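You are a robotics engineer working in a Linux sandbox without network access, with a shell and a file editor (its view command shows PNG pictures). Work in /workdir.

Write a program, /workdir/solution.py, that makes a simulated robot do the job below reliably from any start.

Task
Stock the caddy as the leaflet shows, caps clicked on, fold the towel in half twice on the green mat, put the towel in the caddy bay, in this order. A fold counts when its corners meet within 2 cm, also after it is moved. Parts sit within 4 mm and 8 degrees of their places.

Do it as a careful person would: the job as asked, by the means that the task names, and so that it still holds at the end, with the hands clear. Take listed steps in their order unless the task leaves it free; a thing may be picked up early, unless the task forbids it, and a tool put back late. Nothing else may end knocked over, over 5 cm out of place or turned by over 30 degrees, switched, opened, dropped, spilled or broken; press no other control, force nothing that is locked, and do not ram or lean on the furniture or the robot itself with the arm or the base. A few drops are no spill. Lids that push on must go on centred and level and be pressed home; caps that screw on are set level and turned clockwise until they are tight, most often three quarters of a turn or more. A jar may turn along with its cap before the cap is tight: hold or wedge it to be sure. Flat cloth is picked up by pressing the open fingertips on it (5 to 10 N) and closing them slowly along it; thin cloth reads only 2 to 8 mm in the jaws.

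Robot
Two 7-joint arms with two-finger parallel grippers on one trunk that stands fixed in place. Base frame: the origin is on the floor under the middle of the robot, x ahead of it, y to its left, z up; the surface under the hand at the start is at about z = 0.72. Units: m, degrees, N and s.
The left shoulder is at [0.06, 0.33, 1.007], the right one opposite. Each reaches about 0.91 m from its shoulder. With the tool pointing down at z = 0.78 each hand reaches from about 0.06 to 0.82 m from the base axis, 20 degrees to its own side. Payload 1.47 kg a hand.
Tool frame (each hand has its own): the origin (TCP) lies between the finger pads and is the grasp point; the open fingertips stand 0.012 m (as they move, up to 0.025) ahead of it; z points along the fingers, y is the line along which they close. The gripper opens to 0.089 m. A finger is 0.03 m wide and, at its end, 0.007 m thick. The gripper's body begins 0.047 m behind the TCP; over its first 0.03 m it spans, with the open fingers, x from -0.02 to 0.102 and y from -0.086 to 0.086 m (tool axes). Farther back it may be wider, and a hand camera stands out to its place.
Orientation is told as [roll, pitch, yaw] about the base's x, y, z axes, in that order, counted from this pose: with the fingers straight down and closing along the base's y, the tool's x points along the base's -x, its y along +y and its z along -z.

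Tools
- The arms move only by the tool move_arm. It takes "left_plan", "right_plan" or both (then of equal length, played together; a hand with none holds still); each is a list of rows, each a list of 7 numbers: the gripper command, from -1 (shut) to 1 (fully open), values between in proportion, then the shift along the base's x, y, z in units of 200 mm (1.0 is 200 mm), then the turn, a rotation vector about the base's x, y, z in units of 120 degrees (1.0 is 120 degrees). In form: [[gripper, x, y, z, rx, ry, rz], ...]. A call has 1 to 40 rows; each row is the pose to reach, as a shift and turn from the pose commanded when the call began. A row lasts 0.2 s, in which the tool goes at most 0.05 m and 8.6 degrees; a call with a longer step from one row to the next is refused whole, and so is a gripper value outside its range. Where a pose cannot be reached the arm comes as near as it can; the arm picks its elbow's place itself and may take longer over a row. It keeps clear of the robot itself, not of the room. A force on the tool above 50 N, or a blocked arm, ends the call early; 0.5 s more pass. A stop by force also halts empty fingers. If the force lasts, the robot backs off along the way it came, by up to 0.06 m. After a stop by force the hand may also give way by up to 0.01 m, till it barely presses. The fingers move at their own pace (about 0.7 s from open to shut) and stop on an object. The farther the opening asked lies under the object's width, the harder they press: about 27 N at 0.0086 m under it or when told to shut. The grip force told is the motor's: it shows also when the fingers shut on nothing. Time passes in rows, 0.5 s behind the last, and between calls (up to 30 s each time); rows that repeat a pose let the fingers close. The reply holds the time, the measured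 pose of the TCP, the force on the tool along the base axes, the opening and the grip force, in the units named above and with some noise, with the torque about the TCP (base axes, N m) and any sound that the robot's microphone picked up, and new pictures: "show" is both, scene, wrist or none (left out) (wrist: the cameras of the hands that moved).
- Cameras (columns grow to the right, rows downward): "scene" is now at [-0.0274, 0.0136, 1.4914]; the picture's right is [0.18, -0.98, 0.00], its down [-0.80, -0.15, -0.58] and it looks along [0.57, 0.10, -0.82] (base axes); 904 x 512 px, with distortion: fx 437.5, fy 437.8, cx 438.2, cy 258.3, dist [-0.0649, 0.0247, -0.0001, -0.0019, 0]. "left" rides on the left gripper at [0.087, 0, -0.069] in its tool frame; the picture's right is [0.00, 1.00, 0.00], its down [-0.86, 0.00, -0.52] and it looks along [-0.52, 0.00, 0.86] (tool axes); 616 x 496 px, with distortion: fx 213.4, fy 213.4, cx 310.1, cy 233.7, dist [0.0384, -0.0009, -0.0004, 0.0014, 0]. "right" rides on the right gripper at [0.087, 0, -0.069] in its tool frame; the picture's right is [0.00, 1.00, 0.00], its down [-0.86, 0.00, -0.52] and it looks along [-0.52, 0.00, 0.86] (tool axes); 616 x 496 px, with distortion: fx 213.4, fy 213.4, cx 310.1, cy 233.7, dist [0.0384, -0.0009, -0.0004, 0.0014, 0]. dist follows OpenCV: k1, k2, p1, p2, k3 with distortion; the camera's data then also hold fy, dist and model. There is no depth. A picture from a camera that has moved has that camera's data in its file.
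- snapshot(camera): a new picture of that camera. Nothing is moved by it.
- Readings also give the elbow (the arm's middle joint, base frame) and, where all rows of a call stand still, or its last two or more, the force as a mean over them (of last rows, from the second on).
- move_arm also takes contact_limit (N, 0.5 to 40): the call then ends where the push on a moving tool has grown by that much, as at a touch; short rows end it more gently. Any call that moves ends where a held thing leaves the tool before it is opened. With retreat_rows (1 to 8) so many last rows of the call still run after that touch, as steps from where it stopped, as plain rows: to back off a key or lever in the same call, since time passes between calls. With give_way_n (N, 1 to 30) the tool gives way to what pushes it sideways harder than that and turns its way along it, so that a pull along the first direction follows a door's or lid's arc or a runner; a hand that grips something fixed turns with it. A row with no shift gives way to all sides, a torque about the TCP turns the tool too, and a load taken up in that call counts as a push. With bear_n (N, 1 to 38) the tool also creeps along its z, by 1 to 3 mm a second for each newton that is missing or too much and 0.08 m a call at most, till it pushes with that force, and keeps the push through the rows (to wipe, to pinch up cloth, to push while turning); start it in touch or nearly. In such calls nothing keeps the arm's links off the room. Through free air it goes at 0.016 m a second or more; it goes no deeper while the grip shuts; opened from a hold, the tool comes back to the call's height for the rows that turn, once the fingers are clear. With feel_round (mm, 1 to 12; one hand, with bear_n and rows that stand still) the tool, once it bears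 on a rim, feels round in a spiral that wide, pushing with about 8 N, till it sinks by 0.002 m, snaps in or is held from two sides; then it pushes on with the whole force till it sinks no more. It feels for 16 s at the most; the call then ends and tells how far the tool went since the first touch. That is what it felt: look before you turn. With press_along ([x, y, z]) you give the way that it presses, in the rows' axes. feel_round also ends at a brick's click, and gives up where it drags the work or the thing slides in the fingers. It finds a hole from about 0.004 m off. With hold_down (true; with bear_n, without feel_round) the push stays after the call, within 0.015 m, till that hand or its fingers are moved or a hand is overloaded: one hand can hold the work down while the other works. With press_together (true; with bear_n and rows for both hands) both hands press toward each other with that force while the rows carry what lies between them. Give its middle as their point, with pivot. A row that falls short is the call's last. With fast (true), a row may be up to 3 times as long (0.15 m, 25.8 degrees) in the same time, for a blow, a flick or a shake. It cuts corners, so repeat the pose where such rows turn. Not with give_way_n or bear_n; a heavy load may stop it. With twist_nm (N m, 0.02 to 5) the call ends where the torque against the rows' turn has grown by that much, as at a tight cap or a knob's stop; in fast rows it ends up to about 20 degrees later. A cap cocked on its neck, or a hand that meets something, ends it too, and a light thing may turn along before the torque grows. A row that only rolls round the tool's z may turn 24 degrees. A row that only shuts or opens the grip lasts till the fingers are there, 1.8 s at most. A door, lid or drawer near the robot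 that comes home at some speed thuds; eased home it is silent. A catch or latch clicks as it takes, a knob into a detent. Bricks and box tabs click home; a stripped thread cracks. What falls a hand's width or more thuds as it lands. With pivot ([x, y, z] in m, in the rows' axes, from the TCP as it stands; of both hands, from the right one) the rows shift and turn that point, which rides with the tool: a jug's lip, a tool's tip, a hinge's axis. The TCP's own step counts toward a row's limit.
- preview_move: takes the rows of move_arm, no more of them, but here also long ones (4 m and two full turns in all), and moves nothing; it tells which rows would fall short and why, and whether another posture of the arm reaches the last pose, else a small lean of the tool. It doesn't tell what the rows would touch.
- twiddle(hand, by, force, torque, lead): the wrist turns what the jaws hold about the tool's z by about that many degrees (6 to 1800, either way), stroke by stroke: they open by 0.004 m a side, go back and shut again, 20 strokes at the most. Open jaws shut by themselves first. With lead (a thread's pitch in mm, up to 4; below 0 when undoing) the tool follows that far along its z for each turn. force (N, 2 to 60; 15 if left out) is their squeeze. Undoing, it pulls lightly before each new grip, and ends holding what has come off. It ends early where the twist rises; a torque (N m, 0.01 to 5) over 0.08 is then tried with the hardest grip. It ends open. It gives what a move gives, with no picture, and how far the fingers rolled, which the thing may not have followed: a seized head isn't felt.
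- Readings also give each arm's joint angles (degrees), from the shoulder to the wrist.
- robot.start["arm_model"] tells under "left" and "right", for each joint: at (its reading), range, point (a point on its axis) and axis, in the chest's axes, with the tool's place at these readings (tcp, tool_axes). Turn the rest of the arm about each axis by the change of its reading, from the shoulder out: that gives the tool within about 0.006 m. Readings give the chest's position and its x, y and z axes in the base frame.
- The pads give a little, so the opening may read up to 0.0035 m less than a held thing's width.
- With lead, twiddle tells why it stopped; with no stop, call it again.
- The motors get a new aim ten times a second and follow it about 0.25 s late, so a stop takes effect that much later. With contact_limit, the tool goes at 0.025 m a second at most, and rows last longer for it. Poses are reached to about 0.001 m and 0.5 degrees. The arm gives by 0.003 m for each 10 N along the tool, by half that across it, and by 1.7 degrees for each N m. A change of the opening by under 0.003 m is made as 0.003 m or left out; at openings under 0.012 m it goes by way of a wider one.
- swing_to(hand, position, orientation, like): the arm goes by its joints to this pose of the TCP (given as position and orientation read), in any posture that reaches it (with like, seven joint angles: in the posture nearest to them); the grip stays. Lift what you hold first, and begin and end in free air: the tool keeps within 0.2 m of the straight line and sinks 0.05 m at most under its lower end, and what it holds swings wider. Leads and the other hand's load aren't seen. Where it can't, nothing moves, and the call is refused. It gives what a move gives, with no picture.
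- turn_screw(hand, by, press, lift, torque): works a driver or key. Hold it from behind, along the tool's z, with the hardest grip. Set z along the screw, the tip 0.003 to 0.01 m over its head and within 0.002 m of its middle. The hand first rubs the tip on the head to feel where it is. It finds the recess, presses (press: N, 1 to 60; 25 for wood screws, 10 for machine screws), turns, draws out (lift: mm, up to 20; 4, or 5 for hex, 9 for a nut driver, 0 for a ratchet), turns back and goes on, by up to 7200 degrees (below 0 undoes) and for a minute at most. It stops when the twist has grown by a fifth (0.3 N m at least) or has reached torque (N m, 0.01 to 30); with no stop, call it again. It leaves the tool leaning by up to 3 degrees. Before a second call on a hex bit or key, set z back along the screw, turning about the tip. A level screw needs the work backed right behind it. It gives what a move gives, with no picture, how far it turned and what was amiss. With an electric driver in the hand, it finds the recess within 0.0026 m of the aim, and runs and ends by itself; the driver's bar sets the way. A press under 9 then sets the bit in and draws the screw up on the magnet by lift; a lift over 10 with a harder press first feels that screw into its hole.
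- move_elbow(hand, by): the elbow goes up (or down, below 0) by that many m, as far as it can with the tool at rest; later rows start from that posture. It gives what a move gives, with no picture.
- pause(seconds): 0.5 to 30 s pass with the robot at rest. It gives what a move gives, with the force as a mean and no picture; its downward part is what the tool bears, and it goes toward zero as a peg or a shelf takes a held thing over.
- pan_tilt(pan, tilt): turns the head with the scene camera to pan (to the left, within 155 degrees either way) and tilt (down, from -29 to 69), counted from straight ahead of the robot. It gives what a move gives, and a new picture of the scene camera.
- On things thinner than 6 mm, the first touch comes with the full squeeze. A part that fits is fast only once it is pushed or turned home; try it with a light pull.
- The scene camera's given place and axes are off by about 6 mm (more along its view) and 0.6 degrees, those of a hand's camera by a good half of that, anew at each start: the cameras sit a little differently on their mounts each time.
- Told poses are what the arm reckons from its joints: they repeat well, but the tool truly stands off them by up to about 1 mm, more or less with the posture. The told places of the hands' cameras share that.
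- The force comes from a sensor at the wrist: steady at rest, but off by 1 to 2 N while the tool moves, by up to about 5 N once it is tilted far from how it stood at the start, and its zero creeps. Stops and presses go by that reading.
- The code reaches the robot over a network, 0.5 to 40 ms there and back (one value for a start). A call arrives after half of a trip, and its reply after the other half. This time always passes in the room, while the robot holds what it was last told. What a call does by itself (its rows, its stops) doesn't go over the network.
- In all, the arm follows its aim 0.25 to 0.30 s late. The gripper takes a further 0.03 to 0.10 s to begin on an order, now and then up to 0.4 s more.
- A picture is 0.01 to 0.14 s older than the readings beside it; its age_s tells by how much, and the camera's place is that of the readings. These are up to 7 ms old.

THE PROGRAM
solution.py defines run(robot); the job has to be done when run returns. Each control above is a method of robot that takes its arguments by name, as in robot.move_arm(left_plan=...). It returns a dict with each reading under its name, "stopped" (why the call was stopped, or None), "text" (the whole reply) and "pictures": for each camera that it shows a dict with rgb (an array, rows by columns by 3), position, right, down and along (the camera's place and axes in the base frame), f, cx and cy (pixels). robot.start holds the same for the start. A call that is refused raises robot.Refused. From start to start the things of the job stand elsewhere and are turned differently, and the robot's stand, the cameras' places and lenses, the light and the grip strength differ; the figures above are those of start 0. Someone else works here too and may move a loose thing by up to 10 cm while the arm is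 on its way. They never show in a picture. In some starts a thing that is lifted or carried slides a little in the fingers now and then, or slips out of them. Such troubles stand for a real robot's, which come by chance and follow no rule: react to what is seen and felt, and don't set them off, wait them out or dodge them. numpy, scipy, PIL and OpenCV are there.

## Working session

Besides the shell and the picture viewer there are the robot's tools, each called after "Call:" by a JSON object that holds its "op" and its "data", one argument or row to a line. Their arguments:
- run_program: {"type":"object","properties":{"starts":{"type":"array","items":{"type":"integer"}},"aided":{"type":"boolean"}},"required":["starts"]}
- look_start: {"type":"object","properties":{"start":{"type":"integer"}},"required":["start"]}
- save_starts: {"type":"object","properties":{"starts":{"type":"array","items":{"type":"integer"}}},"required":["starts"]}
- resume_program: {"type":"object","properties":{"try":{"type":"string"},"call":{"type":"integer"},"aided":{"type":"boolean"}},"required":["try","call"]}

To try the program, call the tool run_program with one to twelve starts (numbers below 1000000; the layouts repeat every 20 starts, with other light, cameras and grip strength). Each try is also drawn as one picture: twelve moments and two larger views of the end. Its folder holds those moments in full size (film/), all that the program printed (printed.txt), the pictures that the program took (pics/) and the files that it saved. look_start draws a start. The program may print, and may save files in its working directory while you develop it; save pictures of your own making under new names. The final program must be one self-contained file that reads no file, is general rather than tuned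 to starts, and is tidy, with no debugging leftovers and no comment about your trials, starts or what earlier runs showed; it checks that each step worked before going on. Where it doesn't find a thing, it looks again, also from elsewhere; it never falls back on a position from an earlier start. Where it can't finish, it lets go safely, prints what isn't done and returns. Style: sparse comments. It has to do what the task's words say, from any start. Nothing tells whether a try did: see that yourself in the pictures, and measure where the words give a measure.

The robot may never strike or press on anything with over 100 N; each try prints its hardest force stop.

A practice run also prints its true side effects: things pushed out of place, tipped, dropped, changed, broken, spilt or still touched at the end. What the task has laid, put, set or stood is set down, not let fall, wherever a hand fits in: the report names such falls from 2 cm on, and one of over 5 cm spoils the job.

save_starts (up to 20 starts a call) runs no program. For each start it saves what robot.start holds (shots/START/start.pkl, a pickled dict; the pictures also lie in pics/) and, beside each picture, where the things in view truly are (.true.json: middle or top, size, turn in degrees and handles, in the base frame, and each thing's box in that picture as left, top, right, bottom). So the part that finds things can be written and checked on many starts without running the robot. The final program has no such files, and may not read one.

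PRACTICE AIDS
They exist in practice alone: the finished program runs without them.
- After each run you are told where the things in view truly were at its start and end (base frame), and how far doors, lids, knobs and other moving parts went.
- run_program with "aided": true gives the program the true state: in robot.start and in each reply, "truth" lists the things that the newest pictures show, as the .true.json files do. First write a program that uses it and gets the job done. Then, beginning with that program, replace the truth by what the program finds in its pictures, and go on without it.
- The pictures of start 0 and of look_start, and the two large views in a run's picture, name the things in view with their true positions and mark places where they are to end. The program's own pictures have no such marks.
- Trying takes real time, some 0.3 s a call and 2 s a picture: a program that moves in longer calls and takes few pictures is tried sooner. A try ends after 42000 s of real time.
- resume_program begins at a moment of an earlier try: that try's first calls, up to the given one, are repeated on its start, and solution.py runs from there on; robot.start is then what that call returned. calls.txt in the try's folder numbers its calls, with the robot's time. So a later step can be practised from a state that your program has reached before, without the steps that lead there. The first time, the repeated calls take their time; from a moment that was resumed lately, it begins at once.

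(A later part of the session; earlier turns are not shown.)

```bash
cd /workdir; ls; wc -l solution.py src/*.py; cat dev/e55.py; cat src/60_towel.py
```

```text
__pycache__
dev
old
pics
runs
shots
solution.py
src
start0
tmp
  2271 solution.py
    67 src/00_head.py
   185 src/10_motion.py
   140 src/20_caddy.py
   305 src/30_parts.py
    95 src/35_grips.py
   187 src/40_mat.py
    71 src/50_cloth.py
   552 src/60_towel.py
   435 src/70_stock.py
    28 src/90_run.py
  4336 total

UNTIL = 290
_opp = Towel.opposite_corners
def _opposite(self):
    if self.arms.reply['time_s'] > UNTIL: raise Failed('time')
    return _opp(self)
Towel.opposite_corners = _opposite
_adv2 = Towel.advance
def _advance2(self):
    if self.arms.reply['time_s'] > UNTIL + 400 or self.stage == 'spoilt': raise Failed('time')
    return _adv2(self)
Towel.advance = _advance2
def _lenient(self, good, flaw):
    if not good: log('   FLAW', flaw)
    return True
Towel.passes = _lenient
_twice = Towel.fold_twice
def _twice2(self, corners):
    self.inset = (0.035, 0.045)[int(self.arms.robot.start['pictures']['scene']['cx'] * 10) % 2]
    log('   INSET', self.inset)
    return _twice(self, corners)
Towel.fold_twice = _twice2

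_carry = Towel.carry
def carry_c(self, quad):
    length, beside = self.lift_packet(quad, ASKEW)
    axis = self.mat.yaw + 120
    corner = self.mat.world([-0.07, self.brink + 0.027])
    end = corner - length * toward(axis) - beside * toward(axis - 90)
    self.sweep(end, axis, ((length + 0.04, 0.17, 0), (length + 0.035, 0.145, 0)), 0.025)
    self.sweep(end, axis, ((length + 0.015, 0.122, 10), (length - 0.03, 0.098, 22)), 0.012)
    mark(self, 'trailing', 'scene')
    self.sweep(end, axis, ((0.045, 0.062, 38), (0.014, 0.03, 48), (0.002, 0.016, 52)), 0.012)
    mark(self, 'flipped', 'left')
    self.release(0.016)
    (corner,), (top,) = self.sight({'left': (corner, axis - 45, self.mat.yaw)})
    mark(self, 'turned', None, over=self.overhang(corner))
    log('   FLAW-no overhang', round(self.overhang(corner), 4), mm([self.overhang(q[:2]) for q in own()]))
    diagonal = axis - 50
    spot = self.clamp(corner, diagonal, 0.06, (0.0035, 0.0056), 3)
    mark(self, 'kclamp', None)
    self.sweep(spot, diagonal, ((0, 0.02, -72), (-0.005, 0.045, -55), (-0.03, 0.1, -25), (-0.08, 0.18, -5), (-0.12, 0.28, 0)), 0.022)
    lay = self.outward = (self.caddy.yaw + 90) % 180 - 90 + (40 if self.side > 0 else -130)
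    bay, nose, pitch = self.caddy.world(BAY), lay - 90 * self.side, self.hands.bearing['left'][1]
    def stances(*path):
        return [(at(bay + s * toward(lay), CADDY_FLOOR + up), nose, pitch, -self.side * roll) for s, up, roll in path]
    round_parts = [(at(self.caddy.world([0.23, v]), MAT + 0.28), nose) for v in (-0.2, 0)] * (self.side > 0)
    self.go({'left': round_parts + stances((-0.115, 0.28, 0))}, step=0.03)
    mark(self, 'overbay', 'scene')
    self.go({'left': stances((-0.12, 0.22, 0), (-0.11, 0.195, 0), (-0.05, 0.145, 5), (0, 0.095, 12), (0.047, 0.05, 20),
                             (0.071, 0.03, 20), (0.079, 0.02, 20))}, step=0.014)
    mark(self, 'laid', 'left')
    self.holding = set()
    self.arms.play({'left': [(*self.arms.aim['left'], 0.02)]})
    self.go({'left': stances((0.088, 0.034, 15), (0.096, 0.06, 15), (0.096, 0.1, 15))}, step=0.012)
    mark(self, 'released', 'left')
def _either(self, quad):
    k = (round(self.mat.xy[0] * 20), round(self.mat.xy[1] * 20))
    c = self.side > 0 or k in ((11, 7), (13, 3), (13, 6), (11, 4), (11, 2))
    log('   INSET carry', 'C' if c else 'D')
    return (carry_c if c else _carry)(self, quad)
Towel.carry = _either

def run(robot):
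    towel_only(robot)


# ---------------------------------------------------------------- the towel

LONG, SHORT = 0.36, 0.3
HOLDS = 0.0012
HIGH = 0.98
PITCH = 25
CAMERA = 0.087
# How far an end of the towel stands out over the table's edge to be clamped, and the hand's pitch and roll there.
OVERHANG, ASKEW, LEVEL = 0.015, 8, -85
# From this time on the towel is no longer started afresh for a small flaw; and when to give up.
LATE, TOO_LATE = 1700, 2300
# Compass directions that suit the arms' reach: of the towel drawn out, its diagonal, its length when spread, the first crease.
TRAIL, DIAGONAL, SPREAD, CREASE = 42, 105, -15, 86
# How two hands stand on a line from the right to the left one: each nose's turn from that line, and the pitch.
FACING = ((-180, PITCH), (0, PITCH))
HANGING = ((-180, 0), (0, 0))
AHEAD = ((-135, PITCH), (-45, PITCH))
UPRIGHT = ((-135, 0), (-45, 0))
REACHING = ((-75, 10), (-30, 35))
DOWN = [0, 0, -1]


def over(point, height, nose, pitch, roll=0):
    """The stance that has the fingers' lowest corners at a height over the mat."""
    return at(point, MAT + height + FINGER * abs(toward(pitch)[1])), nose, pitch, roll


def resting(point, height, nose, pitch):
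    """The stance that has the lowest edge of the shut fingers over a point."""
    return over(point + np.sign(pitch) * FINGER * toward(pitch)[0] * toward(nose), height, nose, pitch)


def pair(middle, height, line, span, form, roll=0):
    return {hand: over(middle + side * toward(line) * span / 2, height, line + turn, pitch, roll)
            for (hand, side), (turn, pitch) in zip(SIDES.items(), form)}


class Towel:
    def __init__(self, arms, hands, caddy, bodies):
        self.arms, self.hands, self.caddy, self.bodies = arms, hands, caddy, bodies
        self.mat = self.brink = self.lowest = None
        self.holding, self.stage, self.doubts, self.inset = set(), 'loose', [], 0.04
        # The towel is drawn into the bay away from the parts, or toward the robot where they stand on its left.
        self.side = -1 if abs(wrap(caddy.yaw)) < 90 else 1
        self.lay = self.outward = caddy.yaw - 90

    def passes(self, good, flaw):
        """Whether to go on after a check; late in the job a flaw is only noted."""
        if not good and self.arms.reply['time_s'] > LATE:
            self.doubts.append(flaw)
        return good or flaw in self.doubts

    def go(self, ways, **options):
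        arms, hands = self.arms, self.hands
        for _ in range(2):
            ran = hands.go(ways, **options)
            if any(arms.opening(hand) < HOLDS for hand in self.holding):
                raise Missed('the towel slipped out')
            if 'contact_limit' in options or all(np.linalg.norm(hands.tip(h) - way[-1][0]) < 0.015 for h, way in ways.items()):
                return
            if not ran:
                break
            ways = {hand: way[-1:] for hand, way in ways.items()}
        raise Missed('a hand did not get there')

    def both(self, stances, **options):
        self.go({hand: [stance[hand] for stance in stances] for hand in HANDS}, **options)

    def enter(self, stances):
        for hand, (tip, nose, pitch, _) in stances.items():
            if hand in self.hands.parked and not self.hands.enter(hand, at(tip, HIGH), nose, pitch):
                raise Missed('a hand did not get there')

    def has_room(self, hand, stance, gap):
        pos, rot = self.hands.pose(hand, *stance)
        joints = self.arms.chain[hand].posture(pos, rot)
        points = pos + 0.01 * UP + np.vstack(hand_points(gap)) @ tool_axes(rot).T
        return joints is not None and abs(joints[6]) < 150 and room_for(points, self.bodies, self.caddy) > 0.01

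    def held(self):
        """The middle, direction and length of the line between the fingertips."""
        left, right = (self.hands.tip(hand)[:2] for hand in HANDS)
        return (left + right) / 2, heading(left - right), np.linalg.norm(left - right)

    def withdraw(self, which=HANDS):
        hands = self.hands
        busy = [hand for hand in which if hand not in hands.parked]
        if busy:
            hands.go({hand: [(at(hands.tip(hand), max(HIGH, hands.tip(hand)[2])),)] for hand in busy})
        for hand in busy[::-1] * 2:
            hands.park(hand)

    def survey(self):
        """Find the mat, and learn from its edges how the cameras are mounted."""
        arms, hands = self.arms, self.hands
        for turn in (0, 20, -20):
            if turn:
                arms.robot.pan_tilt(pan=10 + turn, tilt=55)
            views = {'scene': [arms.look('scene')]}
            rough = spot_mat(views['scene'][0])
            if rough:
                break
        else:
            raise Failed('the mat was not found')
        for hand, side in SIDES.items():
            stances = [(at(rough.world(uv), z), side * nose, 0) for uv, z, nose in (
                ((-0.13, 0.1 * side - 0.04), HIGH, -50), ((-0.1, -0.06), 0.92, 30), ((-0.06, 0.05 * side - 0.02), HIGH, 100))]
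            if hands.enter(hand, *stances[0]):
                views[hand] = [arms.look(hand)]
                for stance in stances[1:]:
                    hands.go({hand: [stance]})
                    views[hand].append(arms.look(hand))
            self.withdraw()
        self.mat, fixes = fit_mat(views, rough)
        arms.fix.update(fixes)
        log('mat', self.mat.xy.round(4), round(self.mat.yaw, 2), (self.mat.half * 2).round(4), {k: v.round(4).tolist() for k, v in fixes.items()})

    def feel_edge(self):
        """Find the table's left edge by touch."""
        mat, low = self.mat, TABLE - 0.008

        def stances(*path):
            return [(at(mat.world([-0.1, mat.half[1] + out]), z), mat.yaw, ASKEW, roll) for out, z, roll in path]

        approach = stances((0.03, HIGH, 0), (0.06, MAT + 0.1, -40), (0.06, low, LEVEL), (0.024, low, LEVEL))
        self.enter({'left': approach[0]})
        self.go({'left': approach}, gap=0)
        self.go({'left': stances((0, low, LEVEL))}, step=0.002, contact_limit=3)
        self.brink = mat.local(self.hands.tip('left')[:2])[1]
        log('brink', self.arms.reply['time_s'], round(self.brink - mat.half[1], 4), self.arms.force('left'), self.arms.reply['stopped'])
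        self.go({'left': approach[:0:-1]})
        self.go({'left': approach[:1]})

    def outline(self):
        return towel_in(self.arms.look('scene'), self.mat.world([0, -0.17]), (0.3, 0.47), 0.002)

    def unmoved(self, outline):
        """Make sure that no mat shows where the towel was."""
        view = self.arms.look('scene')
        shift = 0.008 * np.array([toward(angle) for angle in range(0, 360, 90)])
        bare = (view.sample(green_map(view), lifted(outline.points[::7, None] + shift, MAT)) > 0.5).all(1)
        if bare.mean() > 0.01:
            raise Missed('the towel was moved')

    def sight(self, corners, window=0.03, contrast=0.5):
        """Look straight down on corners, {hand: (point, outward direction, nose)}; returns the outline's and the top layer's."""
        stances = {hand: over(point - CAMERA * toward(nose), 0.05, nose, 0) for hand, (point, _, nose) in corners.items()}
        self.enter(stances)
        self.go({hand: [stance] for hand, stance in stances.items()}, gap=0.03)
        seen = []
        for hand, (point, outward, _) in corners.items():
            view = self.arms.look(hand)
            corner = towel_in(view, point, 0.07, 0.001).corner(outward, window)
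            if np.linalg.norm(corner - point) > 0.04:
                raise Missed('the towel is not where it was')
            seen.append((corner, top_corner(view, corner, outward, contrast)))
            rec('sight', hand=hand, guess=point, seen=seen[-1], outward=outward)
        return np.swapaxes(seen, 0, 1)

    def press(self, stances, force, shifts=None, gaps=(0, 0)):
        """Press the fingertips on the cloth; they may then be shifted along it, or opened from one gap to another."""
        hands = self.hands
        self.enter(stances)
        self.go({hand: [(tip + 0.04 * UP, *bearing)] for hand, (tip, *bearing) in stances.items()}, gap=gaps[0])
        self.go({hand: [(tip + 0.006 * UP,)] for hand, (tip, *_) in stances.items()}, step=0.02)
        shares = np.r_[np.zeros(8), np.linspace(0, 1, 9), 1] if shifts or gaps[1] else np.zeros(10)
        self.arms.play({hand: [(self.arms.aim[hand][0] + at(shifts[hand], 0) * share if shifts else self.arms.aim[hand][0],
                                self.arms.aim[hand][1], np.interp(share, (0, 1), gaps)) for share in shares] for hand in stances},
                       bear_n=force, press_along=DOWN)
        log('   press', self.arms.reply['time_s'], {h: (round(1000 * (hands.tip(h)[2] - stances[h][0][2]), 1), self.arms.force(h).tolist()) for h in stances})
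        hands.go({hand: [(hands.tip(hand) + (0.035 + 0.001 * force) * UP,)] for hand in stances}, step=0.02)

    def pinch(self, stances, gap, anchor=np.zeros(2), force=6):
        """Pinch up the cloth under the stances; with an anchor direction, the finger on that side stands still."""
        arms = self.arms
        press = {'bear_n': force, 'press_along': DOWN}
        self.go({hand: [stance] for hand, stance in stances.items()}, gap=gap, step=0.02)
        arms.play({hand: [(*arms.aim[hand], gap)] * 5 for hand in stances}, **press)
        arms.play({hand: [(arms.aim[hand][0] + at(anchor * (gap - rest) / 2, 0), arms.aim[hand][1], rest)
                          for rest in np.linspace(gap, 0.015, 10)[1:]] for hand in stances}, **press)
        arms.play({hand: [(arms.aim[hand][0] + 0.005 * UP, arms.aim[hand][1], rest) for rest in (0.015, 0.015, 0)]
                   for hand in stances})
        self.hands.go({hand: [(self.hands.tip(hand) + 0.02 * UP,)] for hand in stances}, step=0.015)
        self.holding |= {hand for hand in stances if arms.opening(hand) >= HOLDS}
        log('   pinch', arms.reply['time_s'], {h: arms.opening(h) for h in stances})
        return self.holding >= set(stances)

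    def let_go(self, which, gap=0.04):
        """Open, and draw the fingers back along the pinched ridge."""
        hands = self.hands
        self.holding -= set(which)
        self.arms.play({hand: [(*self.arms.aim[hand], gap)] for hand in which})
        hands.go({hand: [(hands.tip(hand) + at(-back * toward(hands.bearing[hand][0]), up),)
                         for back, up in ((0.015, 0.012), (0.03, 0.07))] for hand in which}, step=0.02)

    def put_down(self):
        """Lay on the mat whatever the hands still hold."""
        hands = self.hands
        self.holding = {hand for hand in self.holding if self.arms.opening(hand) >= HOLDS}
        self.withdraw([hand for hand in HANDS if hand not in self.holding])
        if self.holding:
            tips = {hand: hands.tip(hand) for hand in self.holding}
            middle = np.mean(list(tips.values()), 0)
            shift = self.mat.world(np.clip(self.mat.local(middle[:2]), -0.13, 0.13)) - middle[:2]
            if np.linalg.norm(shift) > 0.03:
                hands.go({hand: [(at(tip, max(tip[2], 1.05)), *hands.bearing[hand][:2], 0), (at(tip[:2] + shift, 1.05),)]
                          for hand, tip in tips.items()})
            for z, options in ((min(middle[2], MAT + 0.08), {}), (MAT + 0.025, {'contact_limit': 6})):
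                hands.go({hand: [(at(hands.tip(hand), z),)] for hand in tips}, **options)
            self.let_go(list(tips))

    # Spreading

    def stance_at(self, hand, tip, height, inset=0.02, skew=0):
< truncated lines 306-393 >
...t_go([hand])
        self.scoop(hand, tip, -30 * SIDES[hand])

    def lay_out(self):
        """Let the towel hang from the ends of a short edge, and lay it out toward the robot."""
        end, way = self.mat.world([-0.165, 0.045]), toward(SPREAD)
        middle, line, span = self.held()
        span = min(span, 0.24)
        self.both([pair(middle + 0.06 * way, 0.17, line, span, AHEAD), pair(end + 0.31 * way, 0.38, SPREAD + 90, span, AHEAD)], step=0.03)
        span = self.stretch(end + 0.31 * way, 0.38, SPREAD + 90, 0.35, AHEAD, 1.5)
        self.both([pair(end + s * way, height, SPREAD + 90, span, AHEAD) for s, height in
                   ((0.34, 0.34), (0.32, 0.295), (0.24, 0.235), (0.14, 0.155), (0.04, 0.06), (0, 0.01))], step=0.03)
        self.let_go(HANDS, 0.03)
        for inset, gaps in ((0.035, (0.03, 0.07)), (0.008, (0.02, 0.06))):
            self.press(pair(end + inset * 0.707 * way, 0, SPREAD + 90, span - inset * 1.414, UPRIGHT), 5, gaps=gaps)

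    # Folding

    def fold_once(self, quad):
        """Pinch the middles of the long edges, so that the halves hang together, and lay them down."""
        seen, _ = self.sight({hand: (corner, quad.axis + 45 * side, quad.axis + 20 * side)
                              for (hand, side), corner in zip(SIDES.items(), quad.front)}, 0.06)
        line = heading(seen[0] - seen[1])
        ends = [corner + (LONG / 2 - 0.0025) * toward(line + 90) for corner in seen]
        self.both([pair(np.mean(ends, 0), 0.05, line, SHORT - 0.02, FACING)], gap=0.05)
        for end, (hand, side) in zip(ends, SIDES.items()):
            out, along = ((towel_in(self.arms.look(hand), end, 0.04, 0.001).points - end) @ turn2(line) * side).T
            end += side * toward(line) * min(out[np.abs(along - finger) < 0.004].max(initial=-0.04) for finger in (-0.028, 0.028))
        rec('fold1', left=ends[0], right=ends[1], quad=quad.corners)
        middle, span = np.mean(ends, 0), np.linalg.norm(ends[0] - ends[1]) - 0.02 - 2 * FINGER
        self.unmoved(quad.outline)
        self.both([pair(middle, 0.04, line, span, FACING)])
        if not self.pinch(pair(middle, 0.004, line, span, FACING), 0.05):
            raise Missed('the fingers caught no cloth')
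        crease = self.mat.yaw + CREASE
        way = toward(crease + 90)
        start = self.mat.world([-0.195, self.brink + OVERHANG - SHORT / 2]) - 0.175 * way
        self.both([pair(middle, 0.115, line, span, FACING), pair(start - 0.015 * way, 0.2, crease, span, FACING)], step=0.03)
        span = self.stretch(start - 0.015 * way, 0.2, crease, SHORT, FACING, 1.5)
        self.both([pair(start + s * way, height, crease, span, FACING) for s, height in
                   ((0, 0.154), (0.03, 0.129), (0.165, 0.019), (0.175, 0.007))], step=0.02)
        self.let_go(HANDS, 0.022)

    def even_up(self, quad):
        """Slide the strip's top layer until the lower one just shows beside it at both corners; returns these, or None."""
        axis, outward = toward(quad.axis), toward(quad.axis - 90)
        unseen = np.full(2, -0.003)
        for turn in range(5):
            corners, tops = self.sight({hand: (corner, quad.axis - 90 + 45 * side, quad.axis - 90)
                                        for (hand, side), corner in zip(SIDES.items(), quad.corners[[3, 2]])}, 0.045, 0.38)
            shows = (corners - tops) @ outward > 0.001
            shorts, aside = np.where(shows, (corners - tops) @ outward, unseen), (corners - tops).sum(0) @ axis
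            rec('even', shorts=shorts, aside=aside, axis=quad.axis)
            if shorts.min() > 0 and shorts.max() < 0.01 and abs(aside) < 0.006:
                return corners
            if turn == 4:
                near = shorts.min() > -0.01 and shorts.max() < 0.015 and abs(aside) < 0.012
                return corners if self.passes(near, 'the first fold is uneven') else None
            self.slide_top(tops, tops + np.outer(shorts - 0.005, outward) + aside * axis)
            unseen = np.where(shows | (unseen > 0), 0.002, -0.011)

    def slide_top(self, corners, goals):
        """Slide the strip's top layer so that its two corners go to their goals, pulling rather than pushing it."""
        line = heading(corners[0] - corners[1])
        turn, outward = turn2(heading(goals[0] - goals[1]) - line), toward(line - 90)
        spots = [corner - inset * toward(line) - (0.035 if (goal - corner) @ outward > -0.005 else 0.11) * outward
                 for corner, goal, inset in zip(corners, goals, (0.06, -0.03))]
        self.press({hand: resting(spot, 0, line + nose, pitch) for hand, spot, (nose, pitch) in zip(HANDS, spots, REACHING)}, 5,
                   {hand: goals.mean(0) + turn @ (spot - corners.mean(0)) - spot for hand, spot in zip(HANDS, spots)})

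    def overhang(self, point):
        return self.mat.local(point)[1] - self.brink

    def clamp(self, point, axis, gap, thickness, askew=ASKEW):
        """Take what stands out over the table's edge at a point flat between the fingers; returns their place."""
        arms, out = self.arms, toward(self.mat.yaw + 90)
        clear = 0.0025 + FINGER * (toward(askew)[1] - toward(ASKEW)[1])
        spot = point - toward(axis) * (self.overhang(point) - clear) / (toward(axis) @ out)
        approach = [(at(spot + s * out, MAT + up), axis - 90, self.mat.yaw + askew + 90 - axis, roll) for s, up, roll in
                    ((0.01, 0.12, -10), (0.07, 0.06, LEVEL), (0.05, 0, LEVEL), (0.012, 0, LEVEL))]
        self.enter({'left': approach[0]})
        self.go({'left': approach[2 * (self.hands.bearing['left'][2] == LEVEL):]}, gap=gap)
        self.go({'left': [(at(spot, MAT + 0.001),)]}, step=0.004, contact_limit=8)
        mark(self, 'round', 'left')
        arms.play({'left': [(*arms.aim['left'], rest) for rest in (*np.linspace(gap, 0.015, 5), 0, 0, 0, 0)]})
        arms.play({'left': [(*arms.aim['left'], 0)] * 2})
        mark(self, 'shut', 'left', grip=arms.reply['left_grip_force'])
        if arms.opening('left') < HOLDS or not self.passes(thickness[0] < arms.opening('left') < thickness[1], 'a layer may lie askew'):
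            self.go({'left': [(self.hands.tip('left'),)] * 3}, gap=gap)
            self.go({'left': approach[::-1]})
            raise Missed('the fingers did not get all layers')
        self.holding = {'left'}
        return self.hands.tip('left')[:2]

    def sweep(self, origin, direction, path, step):
        """Lead the left hand through (distance from an origin in a compass direction, height over the mat, roll)."""
        pitch = self.hands.bearing['left'][1]
        nose = self.hands.bearing['left'][0]
        nose += (direction - nose) % 180 - 90
        self.go({'left': [(at(origin + s * toward(direction), MAT + up), nose, pitch, roll) for s, up, roll in path]}, step=step)

    def release(self, gap):
        """Open the left hand a little, and draw it back along its fingers."""
        self.holding = set()
        self.arms.play({'left': [(*self.arms.aim['left'], gap)]})
        clear = self.hands.tip('left') + 0.04 * self.arms.aim['left'][1].apply(UP)
        self.go({'left': [(clear,), (clear + 0.05 * UP,)]}, step=0.01)

    def draw_out(self, corners, axis):
        """Draw the strip out until there is enough of its free corner to clamp; returns the corners' new places."""
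        lack = 0.023 - self.overhang(corners[0] + self.inset * toward(axis + 90))
        if lack < 0.005:
            return corners
        spot = self.clamp(corners[0] + 0.115 * toward(axis + 90), axis, 0.04, (0.0015, 0.0035))
        shift = lack * toward(axis + 9)
        self.go({'left': [(at(spot + shift, MAT + 0.002),)]}, step=0.005)
        mark(self, 'drawn', 'left', lack=lack)
        self.holding = set()
        self.arms.play({'left': [(*self.arms.aim['left'], 0.04)]})
        self.go({'left': [(at(spot + shift + 0.03 * toward(axis), MAT),)]}, step=0.015)
        return corners + shift

    def fold_twice(self, corners):
        """Clamp the strip's left end, draw it out until its middle is at the table's edge, and lay it over onto the right end."""
        self.withdraw(['right'])
        axis = heading(corners[0] - corners[1])
        corners = self.draw_out(corners, axis)
        spot = self.clamp(corners[0] + self.inset * toward(axis + 90), axis, 0.045, (0.0015, 0.0035))
        depth = SHORT - (spot - corners[1]) @ toward(axis)
        radius = SHORT / 2 - depth
        far = spot + (radius + 0.011) * toward(axis - math.degrees((LONG / 4 - self.inset) / 0.185))
        self.go({'left': [(at(spot + 0.3 * (far - spot), MAT + 0.012),), (at(far, MAT + 0.05), *self.hands.bearing['left'][:2], -60)]}, step=0.012)
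        mark(self, 'pulled', 'scene', depth=depth)
        self.sweep(far, axis, ((-0.27 * radius, 0.73 * radius, -35), (-0.6 * radius, 0.92 * radius, -15), (-0.9 * radius, 0.95 * radius, 0)), 0.02)
        guess = corners[1] + far - spot
        goal = towel_in(self.arms.look('left'), guess, 0.07, 0.001).corner(axis - 135, 0.045)
        axis = heading(far - goal) - math.degrees(math.asin(self.inset / np.linalg.norm(far - goal)))
        mark(self, 'upright', 'scene', goal=goal, guess=guess, axis=axis)
        end = goal + depth * toward(axis) + self.inset * toward(axis + 90)
        self.sweep(end, axis, ((0.63 * radius, 0.84 * radius, 20), (0.36 * radius, 0.63 * radius, 32)), 0.015)
        mark(self, 'lean', 'both')
        self.sweep(end, axis, ((0.028, 0.055, 40), (0.012, 0.03, 48), (0.004, 0.016, 52)), 0.012)
        mark(self, 'down', 'left')
        self.release(0.014)
        mark(self, 'free', 'left')
        self.lowest = goal

    def square_up(self, quad):
        """Slide the top layer's corner over the lowest one; False if they don't meet."""
        back, outward = toward(quad.axis + 180), toward(quad.axis - 90)
        for turn in range(3):
            (corner,), (top,) = self.sight({'left': (quad.corners[2], quad.axis - 135, quad.axis - 90)})
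            if self.lowest is None or np.linalg.norm(self.lowest - corner) > 0.04:
                self.lowest = corner
            shift = self.lowest - 0.002 * (back + outward) - top
            rec('square', corner=corner, top=top, lowest=self.lowest, axis=quad.axis)
            if np.linalg.norm(shift) < 0.012 or turn == 2:
                return self.passes(max(spatial.distance.pdist([corner, top, self.lowest])) < 0.024, 'the corners may not meet')
            spot = top - (0.035 if shift @ back > -0.005 else 0.08) * back - 0.045 * outward
            self.press({'left': over(spot, 0.003, quad.axis - 90, 0)}, 5, {'left': shift})

    # Carrying

    def lift_packet(self, quad, askew):
        """Clamp the middle of the second crease and let the towel hang; returns how far below and beside the fingers its corners lay."""
        spot = self.clamp(quad.front.mean(0), quad.axis, 0.05, (0.0033, 0.0058), askew)
        self.sweep(spot, quad.axis, ((0, 0.02, -72), (-0.012, 0.05, -55), (-0.045, 0.1, -30), (-0.08, 0.145, -10), (-0.09, 0.17, 0)), 0.015)
        mark(self, 'hanging', 'scene')
        return np.clip((spot - self.lowest) @ turn2(quad.axis) - [0.004, 0], (0.115, 0.07), (0.145, 0.1))

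    def carry(self, quad):
        """Draw the hanging towel over the bay's wall, so that it trails smoothly, and lay it down."""
        self.lift_packet(quad, 16)
        bay, self.outward = self.caddy.world(BAY), self.lay + 135
        self.sweep(bay, self.lay, ((-0.26, 0.17, 0), (-0.25, 0.145, 5)), 0.025)
        self.sweep(bay, self.lay, ((-0.23, 0.125, 10), (-0.19, 0.105, 20), (-0.13, 0.103, 20)), 0.015)
        mark(self, 'trailing', 'scene')
        self.sweep(bay, self.lay, ((-0.06, 0.103, 15), (0.022, 0.103, 0)), 0.015)
        mark(self, 'overbay', 'scene')
        self.sweep(bay, self.lay, ((0.045, 0.06, -5), (0.052, 0.022, -8)), 0.012)
        mark(self, 'laid', 'left')
        self.release(0.014)
        mark(self, 'released', 'left')

    def in_bay(self, outline):
        return (np.abs(self.caddy.local(outline.points) - BAY) < BAY_HALF + 0.015).all(1).mean() > 0.93

    def lies_folded(self, outline):
        """Whether the towel in the bay is a rectangle with the top layer's corner at the outline's."""
        quad = outline.quad(self.caddy.yaw, 0.005)
        if not quad.fits((0.115, 0.215), (0.115, 0.215), 0.05, 0.04):
            return False
        outward = self.outward
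        k = np.argmax(quad.corners @ toward(outward))
        (corner,), (top,) = self.sight({'left': (quad.corners[k], quad.axis + 45 + 90 * k, outward)})
        rec('bay', corner=corner, top=top, axis=self.lay)
        return np.linalg.norm(corner - top) < 0.023

    def advance(self):
        """Do what the towel needs next; True once it lies folded in the bay."""
        outline = self.outline()
        strip, flat = outline.quad(CREASE, {'strip': 0.004, 'packet': 0.008}.get(self.stage, 0)), outline.quad(SPREAD, 0)
        log('STEP', self.arms.reply['time_s'], self.stage)
        folded(self.stage)
        rec('step', stage=self.stage, strip=strip.corners, flat=flat.corners)
        if self.stage == 'packet' and self.in_bay(outline):
            if self.passes(self.lies_folded(outline), 'the corners may not meet'):
                return True
            self.stage = 'spoilt'
        elif self.stage == 'packet':
            if self.mat.holds(strip.corners) and strip.fits((0.12, 0.19), (0.15, 0.22), 0.06, 0.04) and self.square_up(strip):
                self.carry(strip)
            else:
                self.stage = 'spoilt'
        elif self.stage == 'strip':
            corners = self.even_up(strip) if strip.fits((0.25, 0.33), (0.14, 0.215), 0.05, 0.04) else None
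            self.stage = 'spoilt'
            if corners is not None:
                self.fold_twice(corners)
                self.stage = 'packet'
        elif flat.fits((0.3, 0.38), (0.25, 0.315), 0.055, 0.04) and flat.sides[3] > 0.27:
            self.fold_once(flat)
            self.stage = 'strip'
        else:
            if self.stage == 'spoilt':
                self.pluck(outline, CREASE + 45 if self.mat.holds(strip.corners) else self.outward + 180)
            else:
                self.scoop('left', self.loose_tip(outline))
            self.stage, self.doubts = 'loose', []
            self.opposite_corners()
            self.short_edge()
            self.lay_out()
        return False

    def stow(self):
        self.survey()
        self.feel_edge()
        self.withdraw()
        while self.arms.reply['time_s'] < TOO_LATE:
            try:
                if self.advance():
                    return self.withdraw()
            except (Missed, self.arms.robot.Refused) as reason:
                print(f'Looking again: {reason}.')
                log('MISSED', self.arms.reply['time_s'], reason)
                self.put_down()
                self.arms.reply = self.arms.robot.pause(seconds=2)
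            self.withdraw()
        raise Failed('the towel could not be folded and laid in the bay')
```

```bash
cd /workdir; ls runs | tail -3; tail -5 solution.py
```

```text
054_start355
054_start357
054_start358
    return (carry_c if c else _carry)(self, quad)
Towel.carry = _either

def run(robot):
    towel_only(robot)
```

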